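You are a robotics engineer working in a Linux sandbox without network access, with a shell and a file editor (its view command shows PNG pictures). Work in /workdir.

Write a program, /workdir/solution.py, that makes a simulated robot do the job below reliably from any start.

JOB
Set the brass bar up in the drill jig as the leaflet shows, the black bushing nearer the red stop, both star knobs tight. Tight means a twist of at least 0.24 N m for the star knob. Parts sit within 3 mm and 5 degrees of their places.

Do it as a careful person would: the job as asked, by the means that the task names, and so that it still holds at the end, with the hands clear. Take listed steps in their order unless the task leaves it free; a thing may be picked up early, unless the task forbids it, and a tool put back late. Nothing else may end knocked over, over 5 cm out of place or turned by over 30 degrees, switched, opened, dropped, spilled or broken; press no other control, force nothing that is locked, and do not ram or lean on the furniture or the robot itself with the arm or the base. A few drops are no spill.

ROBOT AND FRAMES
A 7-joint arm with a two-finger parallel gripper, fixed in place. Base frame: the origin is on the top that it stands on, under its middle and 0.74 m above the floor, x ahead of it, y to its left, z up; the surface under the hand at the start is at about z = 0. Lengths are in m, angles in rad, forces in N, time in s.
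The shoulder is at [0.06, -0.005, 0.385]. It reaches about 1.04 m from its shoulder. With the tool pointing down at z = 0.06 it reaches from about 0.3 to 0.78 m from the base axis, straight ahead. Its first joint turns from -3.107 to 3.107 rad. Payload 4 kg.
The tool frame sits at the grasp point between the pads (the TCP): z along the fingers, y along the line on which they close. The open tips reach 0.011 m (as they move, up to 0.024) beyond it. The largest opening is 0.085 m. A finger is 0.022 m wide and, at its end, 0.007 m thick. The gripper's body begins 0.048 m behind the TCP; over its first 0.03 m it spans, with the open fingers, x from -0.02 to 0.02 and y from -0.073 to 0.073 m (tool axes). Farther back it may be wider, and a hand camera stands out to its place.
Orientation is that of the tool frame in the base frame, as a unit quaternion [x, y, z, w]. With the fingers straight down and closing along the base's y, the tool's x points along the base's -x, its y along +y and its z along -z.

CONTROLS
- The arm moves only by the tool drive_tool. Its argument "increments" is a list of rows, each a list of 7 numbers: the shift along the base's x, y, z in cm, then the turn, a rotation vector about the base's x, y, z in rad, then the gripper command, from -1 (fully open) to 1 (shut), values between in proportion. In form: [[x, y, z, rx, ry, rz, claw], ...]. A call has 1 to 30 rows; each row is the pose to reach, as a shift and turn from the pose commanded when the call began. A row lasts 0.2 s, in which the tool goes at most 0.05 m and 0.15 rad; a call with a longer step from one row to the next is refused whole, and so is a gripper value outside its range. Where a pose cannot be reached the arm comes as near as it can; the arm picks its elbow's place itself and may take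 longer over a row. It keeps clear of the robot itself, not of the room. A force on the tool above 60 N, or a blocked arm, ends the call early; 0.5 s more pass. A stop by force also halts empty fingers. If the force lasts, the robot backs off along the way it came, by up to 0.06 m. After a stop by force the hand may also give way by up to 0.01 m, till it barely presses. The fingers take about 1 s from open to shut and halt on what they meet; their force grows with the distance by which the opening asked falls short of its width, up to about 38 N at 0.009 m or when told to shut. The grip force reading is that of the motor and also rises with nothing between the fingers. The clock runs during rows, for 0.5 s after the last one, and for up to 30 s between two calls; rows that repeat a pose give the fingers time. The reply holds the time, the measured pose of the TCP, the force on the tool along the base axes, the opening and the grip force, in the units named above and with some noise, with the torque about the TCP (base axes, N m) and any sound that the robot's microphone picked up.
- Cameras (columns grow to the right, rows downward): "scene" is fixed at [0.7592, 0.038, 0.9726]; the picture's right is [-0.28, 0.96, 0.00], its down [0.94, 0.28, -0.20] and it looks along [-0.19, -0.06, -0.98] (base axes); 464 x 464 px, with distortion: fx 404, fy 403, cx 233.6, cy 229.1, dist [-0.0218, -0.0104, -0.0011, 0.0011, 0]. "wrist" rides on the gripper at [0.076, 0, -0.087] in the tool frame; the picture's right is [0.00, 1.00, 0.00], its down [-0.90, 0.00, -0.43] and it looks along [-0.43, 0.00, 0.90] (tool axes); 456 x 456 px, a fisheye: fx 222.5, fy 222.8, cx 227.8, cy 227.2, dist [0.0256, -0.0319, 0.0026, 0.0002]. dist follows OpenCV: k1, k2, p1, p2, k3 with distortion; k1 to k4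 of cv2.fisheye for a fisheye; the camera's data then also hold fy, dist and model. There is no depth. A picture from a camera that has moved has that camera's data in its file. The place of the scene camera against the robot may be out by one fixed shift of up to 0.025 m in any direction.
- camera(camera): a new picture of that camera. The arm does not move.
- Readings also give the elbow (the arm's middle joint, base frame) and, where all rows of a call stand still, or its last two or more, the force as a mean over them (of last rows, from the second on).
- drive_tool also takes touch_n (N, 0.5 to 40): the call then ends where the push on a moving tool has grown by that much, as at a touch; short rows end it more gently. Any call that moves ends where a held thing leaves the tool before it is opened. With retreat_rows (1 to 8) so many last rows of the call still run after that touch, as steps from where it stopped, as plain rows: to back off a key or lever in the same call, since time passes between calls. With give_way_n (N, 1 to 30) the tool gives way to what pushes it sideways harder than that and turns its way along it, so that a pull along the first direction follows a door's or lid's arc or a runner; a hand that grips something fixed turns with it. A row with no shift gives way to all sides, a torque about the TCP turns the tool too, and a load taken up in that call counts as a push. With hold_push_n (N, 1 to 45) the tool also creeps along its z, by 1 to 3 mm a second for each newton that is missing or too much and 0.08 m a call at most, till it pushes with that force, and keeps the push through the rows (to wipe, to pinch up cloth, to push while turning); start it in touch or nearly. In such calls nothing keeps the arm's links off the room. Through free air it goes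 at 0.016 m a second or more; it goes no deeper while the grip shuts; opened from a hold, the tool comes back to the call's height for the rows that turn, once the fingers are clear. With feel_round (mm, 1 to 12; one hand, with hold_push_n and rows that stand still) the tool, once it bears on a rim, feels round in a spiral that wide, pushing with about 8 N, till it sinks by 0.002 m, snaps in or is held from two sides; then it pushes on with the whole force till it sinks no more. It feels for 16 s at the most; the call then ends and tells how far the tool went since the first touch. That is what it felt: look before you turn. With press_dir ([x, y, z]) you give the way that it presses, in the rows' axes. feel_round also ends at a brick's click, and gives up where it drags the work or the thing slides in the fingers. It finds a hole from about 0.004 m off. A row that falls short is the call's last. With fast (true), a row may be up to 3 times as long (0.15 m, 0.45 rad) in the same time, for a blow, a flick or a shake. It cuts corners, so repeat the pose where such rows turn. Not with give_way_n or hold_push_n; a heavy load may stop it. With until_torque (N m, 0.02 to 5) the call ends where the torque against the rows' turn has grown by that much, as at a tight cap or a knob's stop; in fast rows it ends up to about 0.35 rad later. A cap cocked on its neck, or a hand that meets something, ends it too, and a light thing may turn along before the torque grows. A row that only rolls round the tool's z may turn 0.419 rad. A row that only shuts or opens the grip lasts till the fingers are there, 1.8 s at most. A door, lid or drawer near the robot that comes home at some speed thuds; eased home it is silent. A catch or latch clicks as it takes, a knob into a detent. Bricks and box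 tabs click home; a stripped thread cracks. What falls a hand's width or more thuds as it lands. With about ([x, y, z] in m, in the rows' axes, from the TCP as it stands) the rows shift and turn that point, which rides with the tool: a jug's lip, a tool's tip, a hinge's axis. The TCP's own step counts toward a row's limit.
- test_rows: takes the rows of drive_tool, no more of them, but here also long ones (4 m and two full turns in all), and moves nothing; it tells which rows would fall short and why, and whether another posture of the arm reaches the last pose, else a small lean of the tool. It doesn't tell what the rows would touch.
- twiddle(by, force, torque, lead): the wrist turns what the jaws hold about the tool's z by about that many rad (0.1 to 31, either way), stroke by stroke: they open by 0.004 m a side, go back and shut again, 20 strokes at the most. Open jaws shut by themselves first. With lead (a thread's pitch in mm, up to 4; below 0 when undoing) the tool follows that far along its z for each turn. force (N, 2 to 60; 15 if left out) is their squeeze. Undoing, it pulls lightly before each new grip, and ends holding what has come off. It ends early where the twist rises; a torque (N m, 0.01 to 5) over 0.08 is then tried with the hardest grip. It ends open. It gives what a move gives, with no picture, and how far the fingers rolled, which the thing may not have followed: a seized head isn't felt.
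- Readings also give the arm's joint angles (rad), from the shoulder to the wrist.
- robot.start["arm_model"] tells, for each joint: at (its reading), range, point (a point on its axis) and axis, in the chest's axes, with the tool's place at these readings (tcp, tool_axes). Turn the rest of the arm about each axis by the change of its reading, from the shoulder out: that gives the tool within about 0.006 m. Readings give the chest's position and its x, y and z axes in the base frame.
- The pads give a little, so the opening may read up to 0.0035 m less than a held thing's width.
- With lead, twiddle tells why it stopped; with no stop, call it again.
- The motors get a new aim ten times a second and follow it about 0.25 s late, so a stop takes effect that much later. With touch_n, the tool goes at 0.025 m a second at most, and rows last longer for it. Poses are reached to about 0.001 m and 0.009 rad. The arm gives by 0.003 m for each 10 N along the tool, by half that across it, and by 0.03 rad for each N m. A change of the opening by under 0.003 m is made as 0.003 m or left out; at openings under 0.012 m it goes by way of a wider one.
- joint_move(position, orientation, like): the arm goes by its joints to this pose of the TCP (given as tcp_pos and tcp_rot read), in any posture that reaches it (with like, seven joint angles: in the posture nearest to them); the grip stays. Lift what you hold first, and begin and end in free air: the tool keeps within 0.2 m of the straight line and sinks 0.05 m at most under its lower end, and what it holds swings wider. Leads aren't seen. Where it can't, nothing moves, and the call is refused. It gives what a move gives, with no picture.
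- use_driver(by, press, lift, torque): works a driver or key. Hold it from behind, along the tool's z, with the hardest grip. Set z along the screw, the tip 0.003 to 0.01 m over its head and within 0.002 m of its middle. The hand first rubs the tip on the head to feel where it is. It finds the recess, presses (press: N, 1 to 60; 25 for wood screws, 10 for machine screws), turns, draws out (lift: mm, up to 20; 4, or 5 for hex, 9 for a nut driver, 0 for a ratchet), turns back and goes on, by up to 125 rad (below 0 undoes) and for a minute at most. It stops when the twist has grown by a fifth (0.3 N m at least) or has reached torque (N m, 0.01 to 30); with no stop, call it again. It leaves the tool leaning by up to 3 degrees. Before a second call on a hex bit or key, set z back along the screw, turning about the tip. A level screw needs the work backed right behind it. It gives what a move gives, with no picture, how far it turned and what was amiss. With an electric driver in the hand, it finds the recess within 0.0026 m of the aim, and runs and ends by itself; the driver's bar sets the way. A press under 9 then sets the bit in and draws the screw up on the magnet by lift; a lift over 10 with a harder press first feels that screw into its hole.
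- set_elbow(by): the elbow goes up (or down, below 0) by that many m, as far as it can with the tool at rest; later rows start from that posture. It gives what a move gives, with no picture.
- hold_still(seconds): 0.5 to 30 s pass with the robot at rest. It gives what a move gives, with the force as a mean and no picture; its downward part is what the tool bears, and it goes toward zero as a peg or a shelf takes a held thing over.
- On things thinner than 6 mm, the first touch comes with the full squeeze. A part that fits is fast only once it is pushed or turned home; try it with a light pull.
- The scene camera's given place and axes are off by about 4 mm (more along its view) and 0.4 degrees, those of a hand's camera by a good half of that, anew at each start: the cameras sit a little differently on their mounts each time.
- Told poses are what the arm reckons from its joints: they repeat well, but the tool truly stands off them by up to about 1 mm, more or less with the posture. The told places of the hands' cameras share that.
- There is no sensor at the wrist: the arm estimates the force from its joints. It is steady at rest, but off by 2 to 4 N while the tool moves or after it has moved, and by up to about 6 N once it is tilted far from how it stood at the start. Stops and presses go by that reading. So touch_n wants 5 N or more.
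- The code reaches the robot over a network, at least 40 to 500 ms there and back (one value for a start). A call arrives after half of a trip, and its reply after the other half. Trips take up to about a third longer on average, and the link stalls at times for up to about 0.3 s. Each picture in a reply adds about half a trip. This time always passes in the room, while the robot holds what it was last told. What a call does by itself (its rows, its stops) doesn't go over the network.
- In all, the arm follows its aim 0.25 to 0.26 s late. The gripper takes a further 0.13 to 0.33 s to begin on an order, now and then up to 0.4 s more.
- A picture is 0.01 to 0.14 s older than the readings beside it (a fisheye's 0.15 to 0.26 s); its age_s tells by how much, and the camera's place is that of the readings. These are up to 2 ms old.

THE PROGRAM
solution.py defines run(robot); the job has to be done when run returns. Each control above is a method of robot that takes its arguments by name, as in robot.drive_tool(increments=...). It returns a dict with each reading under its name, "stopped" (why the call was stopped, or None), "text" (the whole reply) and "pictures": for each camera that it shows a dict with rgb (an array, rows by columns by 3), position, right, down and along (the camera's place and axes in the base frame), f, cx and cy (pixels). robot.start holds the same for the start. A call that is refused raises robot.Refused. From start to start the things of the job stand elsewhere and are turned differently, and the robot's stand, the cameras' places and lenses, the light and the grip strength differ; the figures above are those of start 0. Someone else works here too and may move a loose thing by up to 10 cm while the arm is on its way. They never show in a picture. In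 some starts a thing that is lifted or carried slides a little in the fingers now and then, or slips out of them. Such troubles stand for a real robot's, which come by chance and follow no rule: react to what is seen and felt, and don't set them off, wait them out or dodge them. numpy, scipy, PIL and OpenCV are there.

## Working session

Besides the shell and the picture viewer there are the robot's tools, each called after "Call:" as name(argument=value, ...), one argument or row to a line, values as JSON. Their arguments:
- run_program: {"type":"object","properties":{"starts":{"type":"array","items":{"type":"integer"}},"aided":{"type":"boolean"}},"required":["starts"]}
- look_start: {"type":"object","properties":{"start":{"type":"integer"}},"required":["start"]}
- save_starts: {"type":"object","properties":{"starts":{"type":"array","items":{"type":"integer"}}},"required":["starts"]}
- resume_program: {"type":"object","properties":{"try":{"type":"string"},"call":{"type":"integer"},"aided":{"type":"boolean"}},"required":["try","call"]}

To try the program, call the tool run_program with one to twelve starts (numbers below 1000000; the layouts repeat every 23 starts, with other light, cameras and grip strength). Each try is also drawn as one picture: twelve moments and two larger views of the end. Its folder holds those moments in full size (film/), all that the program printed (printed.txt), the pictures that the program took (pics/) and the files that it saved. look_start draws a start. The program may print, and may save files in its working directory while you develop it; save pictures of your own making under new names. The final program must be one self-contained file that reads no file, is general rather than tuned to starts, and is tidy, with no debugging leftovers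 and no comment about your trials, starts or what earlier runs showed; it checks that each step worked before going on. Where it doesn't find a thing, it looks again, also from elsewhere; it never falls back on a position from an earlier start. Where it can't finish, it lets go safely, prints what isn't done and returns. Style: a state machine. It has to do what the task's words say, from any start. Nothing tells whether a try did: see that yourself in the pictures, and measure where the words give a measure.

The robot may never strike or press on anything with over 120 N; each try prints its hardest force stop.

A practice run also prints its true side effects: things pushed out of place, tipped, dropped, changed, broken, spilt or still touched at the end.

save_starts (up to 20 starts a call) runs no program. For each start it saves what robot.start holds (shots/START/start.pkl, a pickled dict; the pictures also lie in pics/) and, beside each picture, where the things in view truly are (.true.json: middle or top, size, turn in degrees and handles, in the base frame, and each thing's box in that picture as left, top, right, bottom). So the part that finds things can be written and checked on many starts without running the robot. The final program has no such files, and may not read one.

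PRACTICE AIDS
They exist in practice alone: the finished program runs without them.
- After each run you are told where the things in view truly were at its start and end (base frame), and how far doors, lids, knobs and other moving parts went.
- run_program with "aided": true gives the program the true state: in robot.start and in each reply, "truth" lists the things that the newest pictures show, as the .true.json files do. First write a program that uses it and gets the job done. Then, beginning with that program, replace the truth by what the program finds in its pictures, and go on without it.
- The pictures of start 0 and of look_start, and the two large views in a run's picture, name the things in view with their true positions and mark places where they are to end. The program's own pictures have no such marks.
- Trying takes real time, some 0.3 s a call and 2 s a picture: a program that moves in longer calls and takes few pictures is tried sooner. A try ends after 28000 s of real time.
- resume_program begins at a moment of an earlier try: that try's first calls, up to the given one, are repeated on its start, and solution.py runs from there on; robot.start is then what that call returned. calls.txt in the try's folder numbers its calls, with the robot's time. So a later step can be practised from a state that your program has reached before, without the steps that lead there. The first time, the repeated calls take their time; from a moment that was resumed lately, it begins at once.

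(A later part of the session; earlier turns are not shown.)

Call:
run_program(
  starts=[4,5],
  aided=true,
)

```text
start 4: the program ran to its end; ended at 204 s after 71 calls; force stops 0; side effects: none; picture: runs/008_start4/film.png
truly, at the start (base frame, m): vee block middle [0.207, 0.222, 0.015], turned 6.0 degrees; vee block middle [0.135, 0.067, 0.019], turned 39.0 degrees; stop pin middle [0.647, -0.237, 0.034], turned -45.0 degrees; brass bar middle [0.413, 0.097, 0.016], turned 137.0 degrees; bushing plate middle [0.364, -0.237, 0.009], turned 162.0 degrees; black drill bushing middle [0.549, -0.355, 0.017], turned 13.0 degrees; gold drill bushing middle [0.538, -0.424, 0.011], turned -151.0 degrees; star knob middle [0.65, -0.333, 0.016], turned -137.0 degrees; star knob middle [0.532, -0.175, 0.019], turned 83.0 degrees; jig kit board middle [0.431, -0.078, 0.011], turned -45.0 degrees
truly, at the end (base frame, m): vee block middle [0.207, 0.222, 0.015], turned 6.0 degrees; vee block middle [0.135, 0.067, 0.019], turned 39.0 degrees; stop pin middle [0.647, -0.237, 0.034], turned -45.0 degrees; brass bar middle [0.413, 0.097, 0.016], turned 137.0 degrees; bushing plate middle [0.364, -0.237, 0.009], turned 162.0 degrees; black drill bushing middle [0.549, -0.355, 0.017], turned 13.0 degrees; gold drill bushing middle [0.538, -0.424, 0.011], turned -151.0 degrees; star knob middle [0.65, -0.333, 0.016], turned -137.0 degrees; star knob middle [0.514, -0.115, 0.019], turned 65.0 degrees; jig kit board middle [0.431, -0.078, 0.011], turned -45.0 degrees; jig base middle [0.309, -0.016, 0.045], turned -45.0 degrees; drill jig leaflet middle [0.556, 0.175, 0.133], turned -43.0 degrees; beige work shorts middle [0.812, -0.408, 0.037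], its own corners (two of the hem, then the upper outer ends) [[0.785, -0.366, 0.005], [0.706, -0.453, 0.005], [0.772, -0.539, 0.007], [0.897, -0.452, 0.007]], the middle of its top edge [0.772, -0.476, 0.005], 18% lying open; washing tub middle [0.803, -0.421, 0.05], turned -135.0 degrees
truly, parts that move: mower starter handle slides from 0 (shut) to 450 (open) mm: -0 at the start, -0 to -0 on the way, -0 at the end
high 1 dq 0.12 [-0.5 -0.3 -0.2  1.5  1.5 -0.2] 7.6 8
high 1 dq 0.02 [ 0.3 -0.5 -0.5  4.7 -1.4  1.6] 11.1 12
cal 1 dq 0.07 [ 0.3 -0.1  0.1 -5.  -2.3  3.9] 15.5 18
cal 1 dq 0.01 [-0.1 -0.  -0.1 -1.4 -1.1  2. ] 17.6 21
cal 2 dq 0.07 [-0.2 -0.1  0.1  1.1  5.9 -5.4] 27.4 31
cal 1 dq 0.06 [-0.6 -0.1  0.5 -0.9  1.9  2.2] 32.9 37
survey 1 dq 0.03 [-0.5 -0.3 -0.3  0.6 -3.8 -2.6] 37.1 42
survey 1 dq 0.02 [-0.1 -0.   0.   1.8  1.  -1.2] 39.2 45
survey 1 dq 0.05 [ 0.3  0.3  0.1  0.9  0.7 -0.4] 45.8 51
survey 1 dq 0.03 [-0.3  0.5  0.3 -1.8 -0.5 -3.4] 52.0 57
survey 1 dq 0.03 [ 0.2  0.2  0.1 -2.1  1.5 -1.3] 58.0 62
survey 1 dq 0.02 [ 0.7  0.1 -0.3  0.1  2.8 -0.4] 59.8 65
('close', 'vee block', [0.207, 0.222, 0.015]) 3 dq 0.01 [ 0.3  0.5 -0.1  1.2  0.2 -1.6] 69.2 75
('close', 'vee block', [0.207, 0.222, 0.015]) 2 dq 0.05 [ 0.1 -0.7 -0.1  0.8 -2.3  0.2] 80.0 85
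NO CLOSE vee block
NO CLOSE vee block
('close', 'stop pin', [0.647, -0.237, 0.034]) 3 dq 0.00 [ 0.  -0.  -0.3 -0.9  2.9  2.8] 100.6 109
('close', 'stop pin', [0.647, -0.237, 0.034]) 1 dq 0.03 [-0.2  0.1 -0.4  0.8  3.4  4.5] 106.0 113
('close', 'brass bar', [0.413, 0.097, 0.016]) 2 dq 0.00 [ 0.4  0.1 -0.1  2.4  1.1  0.6] 114.6 122
('close', 'brass bar', [0.413, 0.097, 0.016]) 1 dq 0.04 [-0.3 -0.4 -0.3 -1.2 -2.   3.5] 119.7 126
('close', 'bushing plate', [0.364, -0.237, 0.009]) 1 dq 0.01 [ 0.   0.1  0.   3.9 -1.7 -3.7] 125.1 131
('close', 'bushing plate', [0.364, -0.237, 0.009]) 1 dq 0.03 [-0.2 -0.  -0.2 -0.8 -1.7  1.7] 130.3 135
('close', 'black drill bushing', [0.549, -0.355, 0.017]) 2 dq 0.01 [ 0.7 -0.1  0.3 -1.2  1.9  4.2] 138.7 143
('close', 'black drill bushing', [0.549, -0.355, 0.017]) 2 dq 0.00 [ 0.1 -0.  -0.1  0.6 -1.2  1.5] 146.5 151
('close', 'gold drill bushing', [0.538, -0.424, 0.011]) 1 dq 0.01 [ 0.3  0.6 -0.4 -2.  -0.2 -2.3] 151.9 155
('close', 'gold drill bushing', [0.538, -0.424, 0.011]) 2 dq 0.05 [ 0.2 -0.1 -0.8  0.2  4.  -3.2] 163.5 167
('close', 'star knob', [0.65, -0.333, 0.016]) 3 dq 0.01 [-0.1 -0.1  0.2 -0.3  1.6 -3.4] 173.5 177
('close', 'star knob', [0.65, -0.333, 0.016]) 2 dq 0.03 [-0.2  0.4  0.1  0.8  1.6 -2. ] 187.7 189
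('close', 'star knob', [0.532, -0.175, 0.019]) 3 dq 0.02 [-0.7  0.2 -0.2  1.  -2.6 -1.1] 198.5 200
('close', 'star knob', [0.532, -0.175, 0.019]) 1 dq 0.04 [-0.2 -0.1 -0.2  1.7  0.   1.8] 203.7 205

start 5: the program ran to its end; ended at 192 s after 67 calls; force stops 0; side effects: none; picture: runs/008_start5/film.png
truly, at the start (base frame, m): vee block middle [0.229, -0.213, 0.021], turned -19.0 degrees; vee block middle [0.169, -0.172, 0.019], turned 84.0 degrees; stop pin middle [0.555, 0.258, 0.034], turned 45.0 degrees; brass bar middle [0.191, 0.055, 0.01], turned 39.0 degrees; bushing plate middle [0.454, 0.041, 0.011], turned -67.0 degrees; black drill bushing middle [0.635, 0.227, 0.017], turned -26.0 degrees; gold drill bushing middle [0.67, 0.249, 0.011], turned 90.0 degrees; star knob middle [0.64, 0.14, 0.019], turned -109.0 degrees; star knob middle [0.666, 0.031, 0.013], turned 99.0 degrees; drill jig leaflet middle [0.245, 0.298, 0.133], turned 48.0 degrees; beige work shorts middle [0.726, 0.423, 0.037], its own corners (two of the hem, then the upper outer ends) [[0.684, 0.396, 0.005], [0.771, 0.317, 0.005], [0.858, 0.383, 0.007], [0.771, 0.508, 0.007]], the middle of its top edge [0.794, 0.383, 0.005], 18% lying open; jig kit board middle [0.396, 0.043, 0.011], turned 45.0 degrees; washing tub middle [0.739, 0.414, 0.05], turned -45.0 degrees; mower starter handle middle [0.088, 0.415, 0.029], slid to -0.0 (shut 0.0, open 0.45)
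truly, at the end (base frame, m): vee block middle [0.229, -0.213, 0.021], turned -19.0 degrees; vee block middle [0.169, -0.172, 0.019], turned 84.0 degrees; stop pin middle [0.555, 0.258, 0.034], turned 45.0 degrees; brass bar middle [0.191, 0.055, 0.01], turned 39.0 degrees; bushing plate middle [0.454, 0.041, 0.011], turned -67.0 degrees; black drill bushing middle [0.635, 0.227, 0.017], turned -26.0 degrees; gold drill bushing middle [0.67, 0.249, 0.011], turned 90.0 degrees; star knob middle [0.64, 0.14, 0.019], turned -109.0 degrees; star knob middle [0.666, 0.031, 0.013], turned 99.0 degrees; jig kit board middle [0.396, 0.043, 0.011], turned 45.0 degrees; jig base middle [0.334, -0.08, 0.045], turned 45.0 degrees; washing tub middle [0.739, 0.414, 0.05], turned -45.0 degrees; beige work shorts middle [0.726, 0.423, 0.037], its own corners (two of the hem, then the upper outer ends) [[0.684, 0.396, 0.005], [0.771, 0.317, 0.005], [0.858, 0.383, 0.007], [0.771, 0.508, 0.007]], the middle of its top edge [0.794, 0.383, 0.005], 18% lying open
truly, parts that move: mower starter handle slides from 0 (shut) to 450 (open) mm: -0 at the start, -0 to -0 on the way, -0 at the end
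high 1 dq 0.02 [-0.2  0.3  0.2 -2.2  2.9  3.2] 7.6 9
high 1 dq 0.01 [-0.3  0.4 -0.4  1.1 -4.1 -2.6] 11.0 13
cal 1 dq 0.03 [-0.5 -0.3  0.   3.3 -3.8 -0.9] 16.7 20
cal 1 dq 0.01 [-0.3 -0.4  0.1 -3.4  1.2  0.3] 21.5 25
cal 1 dq 0.07 [ 0.2  0.1 -0.2 -0.2 -0.9 -0. ] 28.4 32
cal 1 dq 0.02 [-0.   0.3  0.   0.4 -0.8  5.1] 31.1 35
survey 1 dq 0.02 [ 0.  -0.3  0.1 -1.4  4.4  0.6] 35.5 40
survey 1 dq 0.02 [-0.1  0.5  0.6  1.1 -2.  -0.5] 37.3 43
survey 1 dq 0.02 [ 0.3  0.  -0.2  1.   3.4  1. ] 40.9 47
survey 1 dq 0.01 [ 0.1  0.1 -0.2  0.9  4.3 -1.6] 47.8 53
survey 1 dq 0.03 [-0.3  0.1 -0.7 -5.6 -0.6 -2.8] 50.5 56
survey 1 dq 0.02 [-0.4  0.7  0.3  0.9  0.1  1.7] 52.5 59
('close', 'vee block', [0.229, -0.213, 0.021]) 2 dq 0.02 [ 0.  -0.3 -0.1 -0.5  4.   4. ] 59.2 66
('close', 'vee block', [0.229, -0.213, 0.021]) 1 dq 0.05 [-0.   0.4  0.1 -2.1  3.7  3.4] 64.8 70
('close', 'vee block', [0.169, -0.172, 0.019]) 2 dq 0.02 [-0.5  0.1 -0.4  0.3  1.5 -3.1] 77.7 82
('close', 'vee block', [0.169, -0.172, 0.019]) 2 dq 0.00 [ 0.1 -0.2 -0.5 -0.6 -0.3  5. ] 89.7 93
('close', 'stop pin', [0.555, 0.258, 0.034]) 2 dq 0.03 [-0.6  0.5 -0.2 -1.   0.5  0.5] 99.3 103
('close', 'stop pin', [0.555, 0.258, 0.034]) 1 dq 0.01 [ 0.3 -0.4  0.   1.2  0.4  2. ] 105.0 107
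('close', 'brass bar', [0.191, 0.055, 0.01]) 3 dq 0.02 [ 0.3 -0.3  0.1 -1.5  2.   1.6] 120.7 120
NO CLOSE brass bar
('close', 'bushing plate', [0.454, 0.041, 0.011]) 3 dq 0.02 [ 0.   0.  -0.3 -0.1  1.7  3.9] 131.9 130
('close', 'bushing plate', [0.454, 0.041, 0.011]) 1 dq 0.03 [-0.6 -0.  -0.3 -0.2 -2.9 -2.3] 137.3 135
('close', 'black drill bushing', [0.635, 0.227, 0.017]) 1 dq 0.03 [-0.5  0.1 -0.6  3.   1.1 -1.2] 143.1 140
('close', 'black drill bushing', [0.635, 0.227, 0.017]) 2 dq 0.05 [-0.1  0.5  0.  -5.1  1.   0.6] 156.3 151
('close', 'gold drill bushing', [0.67, 0.249, 0.011]) 3 dq 0.02 [ 0.5  0.1 -0.4 -0.5  1.3  2.1] 172.4 165
NO CLOSE gold drill bushing
('close', 'star knob', [0.64, 0.14, 0.019]) 1 dq 0.00 [ 0.3 -0.1  0.4  1.2 -2.5 -0.3] 175.1 168
('close', 'star knob', [0.64, 0.14, 0.019]) 1 dq 0.02 [-0.3 -0.5 -0.2  1.3 -4.5  5.6] 180.6 173
('close', 'star knob', [0.666, 0.031, 0.013]) 1 dq 0.02 [-0.1  0.3  0.1  0.7  1.3  0.9] 186.2 177
('close', 'star knob', [0.666, 0.031, 0.013]) 1 dq 0.02 [-0.3  0.6 -0.2 -2.5  0.7 -0.9] 191.7 182
```

```bash
cd /workdir; for d in $(ls -d runs/* | tail -2); do ls $d; cat $d/printed.txt; done
```

```text
calls.txt
data.pkl
film
film.png
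pics
printed.txt
solution.py
high 1 dq 0.12 [-0.5 -0.3 -0.2  1.5  1.5 -0.2] 7.6 8
high 1 dq 0.02 [ 0.3 -0.5 -0.5  4.7 -1.4  1.6] 11.1 12
cal 1 dq 0.07 [ 0.3 -0.1  0.1 -5.  -2.3  3.9] 15.5 18
cal 1 dq 0.01 [-0.1 -0.  -0.1 -1.4 -1.1  2. ] 17.6 21
cal 2 dq 0.07 [-0.2 -0.1  0.1  1.1  5.9 -5.4] 27.4 31
cal 1 dq 0.06 [-0.6 -0.1  0.5 -0.9  1.9  2.2] 32.9 37
survey 1 dq 0.03 [-0.5 -0.3 -0.3  0.6 -3.8 -2.6] 37.1 42
survey 1 dq 0.02 [-0.1 -0.   0.   1.8  1.  -1.2] 39.2 45
survey 1 dq 0.05 [ 0.3  0.3  0.1  0.9  0.7 -0.4] 45.8 51
survey 1 dq 0.03 [-0.3  0.5  0.3 -1.8 -0.5 -3.4] 52.0 57
survey 1 dq 0.03 [ 0.2  0.2  0.1 -2.1  1.5 -1.3] 58.0 62
survey 1 dq 0.02 [ 0.7  0.1 -0.3  0.1  2.8 -0.4] 59.8 65
('close', 'vee block', [0.207, 0.222, 0.015]) 3 dq 0.01 [ 0.3  0.5 -0.1  1.2  0.2 -1.6] 69.2 75
('close', 'vee block', [0.207, 0.222, 0.015]) 2 dq 0.05 [ 0.1 -0.7 -0.1  0.8 -2.3  0.2] 80.0 85
NO CLOSE vee block
NO CLOSE vee block
('close', 'stop pin', [0.647, -0.237, 0.034]) 3 dq 0.00 [ 0.  -0.  -0.3 -0.9  2.9  2.8] 100.6 109
('close', 'stop pin', [0.647, -0.237, 0.034]) 1 dq 0.03 [-0.2  0.1 -0.4  0.8  3.4  4.5] 106.0 113
('close', 'brass bar', [0.413, 0.097, 0.016]) 2 dq 0.00 [ 0.4  0.1 -0.1  2.4  1.1  0.6] 114.6 122
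('close', 'brass bar', [0.413, 0.097, 0.016]) 1 dq 0.04 [-0.3 -0.4 -0.3 -1.2 -2.   3.5] 119.7 126
('close', 'bushing plate', [0.364, -0.237, 0.009]) 1 dq 0.01 [ 0.   0.1  0.   3.9 -1.7 -3.7] 125.1 131
('close', 'bushing plate', [0.364, -0.237, 0.009]) 1 dq 0.03 [-0.2 -0.  -0.2 -0.8 -1.7  1.7] 130.3 135
('close', 'black drill bushing', [0.549, -0.355, 0.017]) 2 dq 0.01 [ 0.7 -0.1  0.3 -1.2  1.9  4.2] 138.7 143
('close', 'black drill bushing', [0.549, -0.355, 0.017]) 2 dq 0.00 [ 0.1 -0.  -0.1  0.6 -1.2  1.5] 146.5 151
('close', 'gold drill bushing', [0.538, -0.424, 0.011]) 1 dq 0.01 [ 0.3  0.6 -0.4 -2.  -0.2 -2.3] 151.9 155
('close', 'gold drill bushing', [0.538, -0.424, 0.011]) 2 dq 0.05 [ 0.2 -0.1 -0.8  0.2  4.  -3.2] 163.5 167
('close', 'star knob', [0.65, -0.333, 0.016]) 3 dq 0.01 [-0.1 -0.1  0.2 -0.3  1.6 -3.4] 173.5 177
('close', 'star knob', [0.65, -0.333, 0.016]) 2 dq 0.03 [-0.2  0.4  0.1  0.8  1.6 -2. ] 187.7 189
('close', 'star knob', [0.532, -0.175, 0.019]) 3 dq 0.02 [-0.7  0.2 -0.2  1.  -2.6 -1.1] 198.5 200
('close', 'star knob', [0.532, -0.175, 0.019]) 1 dq 0.04 [-0.2 -0.1 -0.2  1.7  0.   1.8] 203.7 205
calls.txt
data.pkl
film
film.png
pics
printed.txt
solution.py
high 1 dq 0.02 [-0.2  0.3  0.2 -2.2  2.9  3.2] 7.6 9
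high 1 dq 0.01 [-0.3  0.4 -0.4  1.1 -4.1 -2.6] 11.0 13
cal 1 dq 0.03 [-0.5 -0.3  0.   3.3 -3.8 -0.9] 16.7 20
cal 1 dq 0.01 [-0.3 -0.4  0.1 -3.4  1.2  0.3] 21.5 25
cal 1 dq 0.07 [ 0.2  0.1 -0.2 -0.2 -0.9 -0. ] 28.4 32
cal 1 dq 0.02 [-0.   0.3  0.   0.4 -0.8  5.1] 31.1 35
survey 1 dq 0.02 [ 0.  -0.3  0.1 -1.4  4.4  0.6] 35.5 40
survey 1 dq 0.02 [-0.1  0.5  0.6  1.1 -2.  -0.5] 37.3 43
survey 1 dq 0.02 [ 0.3  0.  -0.2  1.   3.4  1. ] 40.9 47
survey 1 dq 0.01 [ 0.1  0.1 -0.2  0.9  4.3 -1.6] 47.8 53
survey 1 dq 0.03 [-0.3  0.1 -0.7 -5.6 -0.6 -2.8] 50.5 56
survey 1 dq 0.02 [-0.4  0.7  0.3  0.9  0.1  1.7] 52.5 59
('close', 'vee block', [0.229, -0.213, 0.021]) 2 dq 0.02 [ 0.  -0.3 -0.1 -0.5  4.   4. ] 59.2 66
('close', 'vee block', [0.229, -0.213, 0.021]) 1 dq 0.05 [-0.   0.4  0.1 -2.1  3.7  3.4] 64.8 70
('close', 'vee block', [0.169, -0.172, 0.019]) 2 dq 0.02 [-0.5  0.1 -0.4  0.3  1.5 -3.1] 77.7 82
('close', 'vee block', [0.169, -0.172, 0.019]) 2 dq 0.00 [ 0.1 -0.2 -0.5 -0.6 -0.3  5. ] 89.7 93
('close', 'stop pin', [0.555, 0.258, 0.034]) 2 dq 0.03 [-0.6  0.5 -0.2 -1.   0.5  0.5] 99.3 103
('close', 'stop pin', [0.555, 0.258, 0.034]) 1 dq 0.01 [ 0.3 -0.4  0.   1.2  0.4  2. ] 105.0 107
('close', 'brass bar', [0.191, 0.055, 0.01]) 3 dq 0.02 [ 0.3 -0.3  0.1 -1.5  2.   1.6] 120.7 120
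NO CLOSE brass bar
('close', 'bushing plate', [0.454, 0.041, 0.011]) 3 dq 0.02 [ 0.   0.  -0.3 -0.1  1.7  3.9] 131.9 130
('close', 'bushing plate', [0.454, 0.041, 0.011]) 1 dq 0.03 [-0.6 -0.  -0.3 -0.2 -2.9 -2.3] 137.3 135
('close', 'black drill bushing', [0.635, 0.227, 0.017]) 1 dq 0.03 [-0.5  0.1 -0.6  3.   1.1 -1.2] 143.1 140
('close', 'black drill bushing', [0.635, 0.227, 0.017]) 2 dq 0.05 [-0.1  0.5  0.  -5.1  1.   0.6] 156.3 151
('close', 'gold drill bushing', [0.67, 0.249, 0.011]) 3 dq 0.02 [ 0.5  0.1 -0.4 -0.5  1.3  2.1] 172.4 165
NO CLOSE gold drill bushing
('close', 'star knob', [0.64, 0.14, 0.019]) 1 dq 0.00 [ 0.3 -0.1  0.4  1.2 -2.5 -0.3] 175.1 168
('close', 'star knob', [0.64, 0.14, 0.019]) 1 dq 0.02 [-0.3 -0.5 -0.2  1.3 -4.5  5.6] 180.6 173
('close', 'star knob', [0.666, 0.031, 0.013]) 1 dq 0.02 [-0.1  0.3  0.1  0.7  1.3  0.9] 186.2 177
('close', 'star knob', [0.666, 0.031, 0.013]) 1 dq 0.02 [-0.3  0.6 -0.2 -2.5  0.7 -0.9] 191.7 182
```

```bash
cd /workdir; ls; wc -l src/*; cat src/00_head.py src/10_geometry.py
```

```text
cal10.npy
core0.py
crop.py
dev_collect.py
kin0.py
lib0.py
m1.py
m2.py
m3.py
m4.py
meas.py
mont.py
pics
rect.py
runs
shots
solution.py
src
start0
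t1.py
tr.py
v
    6 src/00_head.py
  177 src/10_geometry.py
   78 src/20_things.py
  248 src/40_arm.py
  509 total
"""Sets the brass bar up in the drill jig, in the order that the leaflet shows.

Things are found by laying their edges over the wrist camera's pictures. Grasps and paths are
checked against a model of the arm, the hand and what stands on the bench. Lengths are in m,
except where a shape is written down, which is in mm.
"""
import time
from dataclasses import dataclass, field

import cv2
import numpy as np
from scipy.spatial.transform import Rotation

MM = 0.001
EX, EY, EZ = np.eye(3)


# ---------------------------------------------------------------- poses and shapes

def unit(v):
    return v / (np.linalg.norm(v, axis=-1, keepdims=True) + 1e-12)


def turn(vector):
    """Rotation matrix of a rotation vector."""
    return cv2.Rodrigues(np.asarray(vector, float))[0]


def turn_vector(matrix):
    return Rotation.from_matrix(matrix).as_rotvec()


def pose(position=(0, 0, 0), rotation=None):
    result = np.eye(4)
    result[:3, 3] = position
    if rotation is not None:
        result[:3, :3] = rotation
    return result


def flat_pose(x, y, z, yaw):
    return pose((x, y, z), turn(yaw * EZ))


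def inverse(p):
    return pose(-p[:3, :3].T @ p[:3, 3], p[:3, :3].T)


def apply(p, points):
    return np.asarray(points) @ p[:3, :3].T + p[:3, 3]


def shifted(p, by):
    return pose(p[:3, 3] + by, p[:3, :3])


def nudged(p, step):
    """The pose shifted by step[:3] and turned by step[3:] about its own origin."""
    return pose(p[:3, 3] + step[:3], turn(step[3:]) @ p[:3, :3])


def difference(a, b):
    """The step that nudges pose b into pose a."""
    return np.r_[a[:3, 3] - b[:3, 3], turn_vector(a[:3, :3] @ b[:3, :3].T)]


def angle_between(a, b):
    return np.arccos(np.clip(unit(a) @ unit(b), -1, 1))


def circle(count, phase=0.0):
    angles = phase + np.arange(count) * 2 * np.pi / count
    return np.c_[np.cos(angles), np.sin(angles), np.zeros(count)]


class Solids:
    """A set of convex solids, each given by its bounding planes (normal, offset)."""

    def __init__(self, solids=()):
        self.solids = list(solids)
        self.planes = np.vstack(self.solids) if self.solids else np.zeros((0, 4))
        self.starts = np.cumsum([0] + [len(s) for s in self.solids[:-1]])

    def __add__(self, other):
        return Solids(self.solids + other.solids)

    def at(self, p):
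        normals = self.planes[:, :3] @ p[:3, :3].T
        planes = np.c_[normals, self.planes[:, 3] + normals @ p[:3, 3]]
        return Solids(np.split(planes, self.starts[1:]))

    def distance(self, points):
        """Distance of each point from the nearest solid; below zero inside."""
        heights = self.planes[:, :3] @ points.T - self.planes[:, 3:]
        return np.maximum.reduceat(heights, self.starts).min(axis=0)

    def hide(self, points, eye, slack=0.3 * MM):
        """Which points are hidden from the eye."""
        if not self.solids:
            return np.zeros(len(points), bool)
        height = self.planes[:, :3] @ points.T - self.planes[:, 3:] + slack
        rate = self.planes[:, :3] @ (eye - points).T
        crossing = -height / np.where(np.abs(rate) < 1e-12, 1e-12, rate)
        enter = np.maximum.reduceat(np.where(rate < 0, crossing, 0.0), self.starts)
        leave = np.minimum.reduceat(np.where(rate >= 0, crossing, 1.0), self.starts)
        return ((np.maximum(enter, 0) < np.minimum(leave, 1))).any(axis=0)


class Shape:
    """A rigid thing: its solids, and points along the edges that a camera can see of it.

    Sizes are handed over in mm. Round pieces stand along the shape's z axis.
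    """

    def __init__(self, spacing=2.0):
        self.spacing = spacing
        self.body = Solids()
        self.points = np.zeros((0, 3))
        self.tangents = np.zeros((0, 3))
        self.flanks = np.zeros((0, 5))      # a point of a cylinder's axis, its radius, the side
        self.corners = np.zeros((0, 3))

    def _count(self, length):
        return max(1, int(length / self.spacing + 0.37))

    def _edges(self, points, tangents):
        self.points = np.vstack([self.points, points * MM])
        self.tangents = np.vstack([self.tangents, np.broadcast_to(tangents, points.shape)])

    def line(self, a, b):
        a, b = np.array(a, float), np.array(b, float)
        count = self._count(np.linalg.norm(b - a))
        self._edges(a + np.outer((np.arange(count) + 0.5) / count, b - a), unit(b - a))
        return self

    def outline(self, corners):
        for a, b in zip(corners, np.roll(corners, -1, axis=0)):
            self.line(a, b)
        return self

    def ring(self, x, y, z, radius):
        spokes = circle(max(8, self._count(2 * np.pi * radius)))
        self._edges(spokes * radius + (x, y, z), np.cross(EZ, spokes))
        return self

    def prism(self, face, along, edges=True):
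        """A convex face swept along a vector."""
        face, along = np.array(face, float), np.array(along, float)
        middle = face.mean(axis=0) + along / 2
        cap = unit(np.cross(face[1] - face[0], face[2] - face[1]))
        normals = np.vstack([unit(np.cross(np.roll(face, -1, axis=0) - face, along)), cap, cap])
        anchors = np.vstack([face, face[0], face[0] + along])
        normals *= np.sign(((anchors - middle) * normals).sum(axis=1))[:, None]
        self.body += Solids([np.c_[normals, (normals * anchors).sum(axis=1) * MM]])
        self.corners = np.vstack([self.corners, face * MM, (face + along) * MM])
        if edges:
            self.outline(face).outline(face + along)
            for corner in face:
                self.line(corner, corner + along)
        return self

    def box(self, x0, x1, y0, y1, z0, z1, edges=True):
        face = [(x0, y0, z0), (x1, y0, z0), (x1, y1, z0), (x0, y1, z0)]
        return self.prism(face, (0, 0, z1 - z0), edges)

    def cylinder(self, x, y, radius, z0, z1, edges=True):
        self.prism(circle(12) * radius + (x, y, z0), (0, 0, z1 - z0), edges=False)
        if edges:
            self.ring(x, y, z0, radius).ring(x, y, z1, radius)
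            count = self._count(z1 - z0)
            rows = [(x * MM, y * MM, (z0 + (z1 - z0) * (i + 0.5) / count) * MM, radius * MM, side)
                    for i in range(count) for side in (-1, 1)]
            self.flanks = np.vstack([self.flanks, rows])
        return self

    def contour(self, eye):
        """Edge points and tangents for an eye given in the shape's frame, hidden ones too."""
        axis, radius, side = self.flanks[:, :3], self.flanks[:, 3:4], self.flanks[:, 4:]
        toward = (eye - axis) * (1, 1, 0)
        lean = np.minimum(radius / (np.linalg.norm(toward, axis=1, keepdims=True) + 1e-9), 1)
        out = lean * unit(toward) + side * np.sqrt(1 - lean ** 2) * np.cross(EZ, unit(toward))
        return (np.vstack([self.points, axis + radius * out]),
                np.vstack([self.tangents, np.tile(EZ, (len(axis), 1))]))
```

```bash
cd /workdir; cat src/20_things.py src/40_arm.py
```

```text
# ---------------------------------------------------------------- the things on the bench
# The jig's frame lies on the bench top under the middle of the jig base; the red stop is at -x.

BOARD_TOP, BASE_TOP, POST_TOP, PLATE_TOP, STUD_TOP = 6, 26, 64, 74, 84
BOARD = (-170, 430, -82, 168)
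RACK = (378, 412, -41, 104, BOARD_TOP, 16)
PIN_SOCKET = (395, 83)


def jig_shape(spacing):
    shape = Shape(spacing).box(-88, 88, -55, 55, BOARD_TOP + 1, BASE_TOP - 0.5)
    shape.box(-80, -62, -13.8, 13.8, BASE_TOP, 58.6).ring(66.5, 0, BASE_TOP, 5.3)
    for side in (-1, 1):
        shape.cylinder(0, 38 * side, 7.9, BASE_TOP, POST_TOP)
        shape.cylinder(0, 38 * side, 3.9, POST_TOP, STUD_TOP - 2)
    return shape


def board_shape(spacing):
    x0, x1, y0, y1 = BOARD
    shape = Shape(spacing).box(*BOARD, 0, BOARD_TOP, edges=False).box(*RACK)
    shape.outline([(x, y, BOARD_TOP) for x, y in ((x0, y0), (x1, y0), (x1, y1), (x0, y1))])
    for x in (-35, 35):
        shape.box(x - 5, x + 5, 105, 145, BOARD_TOP, 21, edges=False)
    return shape


def leaflet_shape():
    shape = Shape(12).prism([(-210, -97, 0), (-210, 97, 0), (-210, 44, 265)], (420, 0, 0), False)
    return shape.outline([(-210, -97, 0), (210, -97, 0), (210, 44, 265), (-210, 44, 265)])


def tub_shape():
    shape = Shape(10).box(-135, 135, -150, 150, 0, 100, edges=False)
    for side in (-1, 1):
        shape.line((135 * side, -125, 100), (135 * side, 125, 100))
        shape.line((-110, 150 * side, 100), (110, 150 * side, 100))
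    return shape


def vee_shape():
    shape = Shape()
    for side in (-1, 1):
        half = [(0, 0), (22 * side, 0), (22 * side, 30), (16 * side, 30), (0, 14)]
        shape.prism([(-12, y, z) for y, z in half], (24, 0, 0), edges=False)
    profile = [(-21.8, 0), (21.8, 0), (21.8, 30), (16, 30), (0, 14), (-16, 30), (-21.8, 30)]
    for x in (-11.9, 11.9):
        shape.outline([(x, y, z) for y, z in profile])
    for y, z in profile:
        shape.line((-12, y, z), (12, y, z))
    return shape


def plate_shape():
    shape = Shape(3).box(-29, 29, -52, 52, 0, 10)
    for z in (0, 10):
        for side in (-1, 1):
            shape.ring(15 * side, 0, z, 7.3).ring(0, 38 * side, z, 4.5)
    return shape


def bushing_shape():
    return Shape(1.5).cylinder(0, 0, 6.6, 0.8, 10).cylinder(0, 0, 10, 10.2, 21.8)


def knob_shape():
    head = circle(6, np.pi / 6) * 17.2 + (0, 0, 14.5)
    return Shape().cylinder(0, 0, 8.9, 0.3, 14.5).prism(head, (0, 0, 11))


JIG, COARSE_JIG = jig_shape(2.5), jig_shape(8)
KIT_BOARD = board_shape(10)
LEAFLET, TUB = leaflet_shape(), tub_shape()
BENCH = Solids([np.array([[0.0, 0.0, 1.0, 0.0]])])
STAND = (Shape().box(-95, 122, -122, 230, 66, 102, False).cylinder(0, 0, 100, 0, 66, False)
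         .cylinder(60, 0, 50, 100, 330, False).cylinder(-50, 180, 45, 100, 900, False).body)


# ---------------------------------------------------------------- the arm and the hand

FULL_OPENING = 0.085
CAMERA_MOUNT = pose((0.076, 0, -0.0866), np.array([[0, -0.9031, -0.4294],
                                                   [1, 0, 0],
                                                   [0, -0.4294, 0.9031]]))


def fingertip(opening):
    """How far the fingertips reach beyond the TCP; their links swing forward as they close."""
    return np.sqrt(0.057 ** 2 - (opening / 2 - 0.006) ** 2) - 0.0328


def slab_points(outline, half_x, spacing):
    """Points along a (y, z) outline in mm, repeated across the width in x."""
    outline = np.array(outline, float)
    rim = np.vstack([np.linspace(a, b, int(np.linalg.norm(b - a) / spacing) + 2)[:-1]
                     for a, b in zip(outline, np.roll(outline, -1, axis=0))])
    across = np.linspace(-half_x, half_x, int(2 * half_x / spacing) + 2)
    return np.vstack([np.c_[np.full(len(rim), x), rim] for x in across])


def box_points(x0, x1, half_y, z0, z1):
    outline = [(-half_y, z0), (half_y, z0), (half_y, z1), (-half_y, z1)]
    return slab_points(outline, (x1 - x0) / 2, 16) + ((x0 + x1) / 2, 0, 0)


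HAND_BODY = MM * np.vstack(
    [slab_points([(-20, -48), (20, -48), (43, -80), (43, -103), (-43, -103), (-43, -80)], 21, 15),
     box_points(-58, -33, 19, -126, -85),           # connector
     box_points(65, 90, 17, -122, -85),             # camera
     box_points(90, 103, 17, -118, -94),
     box_points(35, 85, 47, -178, -136)]            # vision module
    + [circle(12) * 39 + (0, 0, z) for z in range(-103, -260, -22)])


def finger_outlines(opening):
    """(y, z) outlines in mm and half widths of one finger's pad, backing and links."""
    y, tip = opening / 2 / MM, fingertip(opening) / MM
    knuckle = np.interp(opening, (0, 0.05, FULL_OPENING), (-68, -80, -94))
    return [([(y, tip), (y + 7, tip), (y + 7, tip - 38), (y, tip - 38)], 11),
            ([(y + 7, tip - 6), (y + 13, tip - 10), (y + 14, tip - 38), (y + 7, tip - 38)], 8),
            ([(y + 2, tip - 38), (y + 15, tip - 37), (y + 34, tip - 45),
              (66 + y / 4, knuckle), (13, -85)], 18)]


def hand_points(opening):
    finger = np.vstack([slab_points(outline, half, 9) for outline, half in finger_outlines(opening)])
    return np.vstack([finger * MM, finger * (MM, -MM, MM), HAND_BODY])


def hand_solids(opening):
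    """The fingers and the palm, slightly enlarged, as they stand in the wrist camera's way."""
    y, tip = opening / 2 / MM, fingertip(opening) / MM
    shape = Shape().box(-23, 23, -45, 45, -100, -46, edges=False)
    for side in (-1, 1):
        shape.box(-12, 12, *sorted((side * (y - 0.3), side * (y + 15))), tip - 40, tip + 1, False)
        shape.box(-21, 21, *sorted((side * (y - 0.3), side * (y + 38))), -100, tip - 36, False)
    return shape.body


def hand_pose(position, along, camera_side):
    """A tool pose from the fingers' direction and the side that the camera is to be on."""
    z = unit(along)
    y = unit(np.cross(z, camera_side))
    return pose(position, np.c_[np.cross(y, z), y, z])


class Kinematics:
    """Forward and inverse kinematics from the arm's own description."""

    LOW = np.array([-2.85, -2.0, -2.85, 0.25, -2.85, -1.9, -2.87])
    HIGH = np.array([2.85, 2.0, 2.85, 2.46, 2.85, 1.9, 2.87])
    POSTURE_WEIGHT = np.array([0.05, 0.05, 1.0, 0.05, 0.5, 0.05, 0.02])

    def __init__(self, start):
        model = start["arm_model"]
        chest = pose(start["chest position"], np.array(start["chest axes"]).T)
        self.zero = np.array(model["at"])
        self.points = apply(chest, model["point"])
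        self.axes = unit(np.array(model["axis"]) @ chest[:3, :3].T)
        self.tool = chest @ pose(model["tcp"], turn(turn_vector(np.array(model["tool_axes"]).T)))
        self.wrist = apply(inverse(self.tool), self.points[5])

    def forward(self, joints):
        """The tool's pose, and a point and the axis of each joint."""
        link, points, axes = np.eye(4), np.zeros((7, 3)), np.zeros((7, 3))
        for i, angle in enumerate(joints - self.zero):
            points[i], axes[i] = apply(link, self.points[i]), link[:3, :3] @ self.axes[i]
            rotation = turn(self.axes[i] * angle)
            link = link @ pose(self.points[i] - rotation @ self.points[i], rotation)
        return link @ self.tool, points, axes

    def in_reach(self, target):
        return 0.255 < np.linalg.norm(apply(target, self.wrist) - self.points[1]) < 0.728

    def solve(self, target, near=None):
        """Joint angles for a tool pose, elbow up or else close to the given ones; or None."""
        if not self.in_reach(target):
            return None
        if near is None:
            wrist = apply(target, self.wrist) - self.points[1]
            near = np.array([np.arctan2(wrist[1], wrist[0]), 0.7, 0, 1.6, 0, 0.8, 0])
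            camera_side = self.forward(near)[0][:3, :3].T @ target[:3, 0]
            near[6] = -np.arctan2(camera_side[1], camera_side[0])
        joints = np.array(near)
        for _ in range(40):
            tool, points, axes = self.forward(joints)
            error = difference(target, tool) * (1, 1, 1, 0.3, 0.3, 0.3)
            jacobian = np.vstack([np.cross(axes, tool[:3, 3] - points).T, 0.3 * axes.T])
            beyond = np.clip(joints, self.LOW + 0.05, self.HIGH - 0.05) - joints
            weight = 1e-5 * (self.POSTURE_WEIGHT + 50.0 * (beyond != 0))
            pull = 1e-5 * (self.POSTURE_WEIGHT * (near - joints) + 50.0 * beyond)
            step = np.linalg.solve(jacobian.T @ jacobian + np.diag(weight + 1e-5),
                                   jacobian.T @ error + pull)
            joints = joints + step * min(1.0, 0.4 / (np.abs(step).max() + 1e-9))
            if np.abs(step).max() < 0.01 and np.linalg.norm(error) < 0.001:
                inside = (joints > self.LOW).all() and (joints < self.HIGH).all()
                return joints if inside else None
        return None

    def link_points(self, joints):
        """The tool's pose, and points along the upper arm, the forearm and the wrist."""
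        tool, points, _ = self.forward(joints)
        wrist = apply(tool, (0, 0, -0.25))
        return tool, np.vstack([np.linspace(points[2], points[3], 4),
                                np.linspace(points[3], points[5], 8), wrist])


class Trouble(Exception):
    """A step did not go as planned; the state machine decides what follows."""


class Arm:
    """The robot's controls, with its last readings."""

    def __init__(self, robot):
        self.robot = robot
        self.kinematics = Kinematics(robot.start)
        self.claw = -1.0
        self.read(robot.start)

    def read(self, reply):
        self.pose = pose(reply["tcp_pos"], Rotation.from_quat(reply["tcp_rot"]).as_matrix())
        self.joints = np.array(reply["joint angles"])
        self.opening = reply["gripper_width"]
        self.force = np.array(reply.get("mean force", reply["wrist_force"]))
        self.stopped = reply["stopped"]
        self.reply = reply

    def drive(self, steps, **options):
        rows = [[*(100 * step[:3]), *step[3:], self.claw] for step in steps]
        self.read(self.robot.drive_tool(increments=np.array(rows).tolist(), **options))

    def move(self, target, stride=0.02, settle=1, **options):
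        """A straight move. The stride is the length of a row."""
        step = difference(target, self.pose)
        count = max(np.linalg.norm(step[:3]) / stride, np.linalg.norm(step[3:]) / 0.1)
        count = min(int(count) + 1, 30 - settle)
        self.drive([step * min(1, (i + 1) / count) for i in range(count + settle)], **options)

    def set_opening(self, opening):
        self.claw = float(np.clip(1 - 2 * opening / FULL_OPENING, -1, 1))
        self.drive(np.zeros((3, 6)))

    def swing(self, joints, target=None):
        """A move by the joints, in two halves if the robot will not make it in one."""
        target = self.kinematics.forward(joints)[0] if target is None else target
        try:
            self.read(self.robot.joint_move(
                position=target[:3, 3].tolist(), like=joints.tolist(),
                orientation=Rotation.from_matrix(target[:3, :3]).as_quat().tolist()))
        except self.robot.Refused as refusal:
            if np.abs(joints - self.joints).max() < 0.3:
                raise Trouble(f"the arm refuses a move: {refusal}") from None
            self.swing((joints + self.joints) / 2)
            if not self.stopped:
                self.swing(joints, target)


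class Room:
    """Clearances and routes for the arm among solids, for one opening and one held thing."""

    LINK_RADIUS = 0.06

    def __init__(self, kinematics, solids, opening, load=None):
        self.kinematics = kinematics
        self.solids, self.all_solids = solids, solids + STAND
        self.points = hand_points(opening)
        if load is not None:
            self.points = np.vstack([self.points, load])

    def gap(self, tool):
        """The least distance between the hand and anything else."""
        return self.all_solids.distance(apply(tool, self.points)).min()

    def arm_gap(self, joints):
        tool, links = self.kinematics.link_points(joints)
        return min(self.gap(tool), self.solids.distance(links).min() - self.LINK_RADIUS)

    def posture(self, tool, margin, near=None):
        """Joint angles that hold the tool there with this much room, or None."""
        if not self.kinematics.in_reach(tool) or self.gap(tool) < margin:
            return None
        joints = self.kinematics.solve(tool, near)
        return joints if joints is not None and self.arm_gap(joints) >= margin else None

    def is_free(self, a, b, margin):
        share, length = 0.0, np.abs(b - a) @ (0.9, 0.9, 0.6, 0.65, 0.35, 0.35, 0.12) + 1e-6
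        while share < 1:
            gap = self.arm_gap(a + share * (b - a))
            if gap < margin:
                return False
            share += max(gap, 0.006) / length
        return True

    def ways_out(self, joints):
        """Postures to pass on leaving or reaching the given one: raised, or drawn back."""
        tool = self.kinematics.forward(joints)[0]
        outward = unit(tool[:3, 3] * (1, 1, 0)) * np.sign(0.5 - np.linalg.norm(tool[:2, 3]))
        yield []
        for rise in (0.03, 0.07, 0.13, 0.22):
            for way in (EZ, -tool[:3, 2], EZ + 0.6 * outward):
                raised = self.kinematics.solve(shifted(tool, rise * way), joints)
                if raised is not None:
                    yield [raised]

    def route(self, start, goal):
        """A list of postures that leads from start to goal through free air, or None."""
        ends = [min(0.02, 0.7 * self.arm_gap(joints) - 0.001) for joints in (start, goal)]
        if self.is_free(start, goal, 0.02) or (
                np.abs(goal - start).max() < 0.5 and self.is_free(start, goal, min(ends))):
            return [goal]
        exits, entries = ([way for way in self.ways_out(joints)
                           if not way or self.is_free(joints, way[0], margin)]
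                          for joints, margin in zip((start, goal), ends))
        pairs = sorted((i + j, i, j) for i in range(len(exits)) for j in range(len(entries)))
        for detour in (False, True):
            for _, i, j in pairs:
                a, b = (exits[i] or [start])[0], (entries[j] or [goal])[0]
                stops = [a, b]
                if detour:
                    stops.insert(1, np.array([(a[0] + b[0]) / 2, 0.4, 0, 1.6, 0, 1.0, (a[6] + b[6]) / 2]))
                if all(self.is_free(p, q, 0.02) for p, q in zip(stops, stops[1:])):
                    return exits[i] + stops[1:-1] + entries[j] + [goal]
        return None
```

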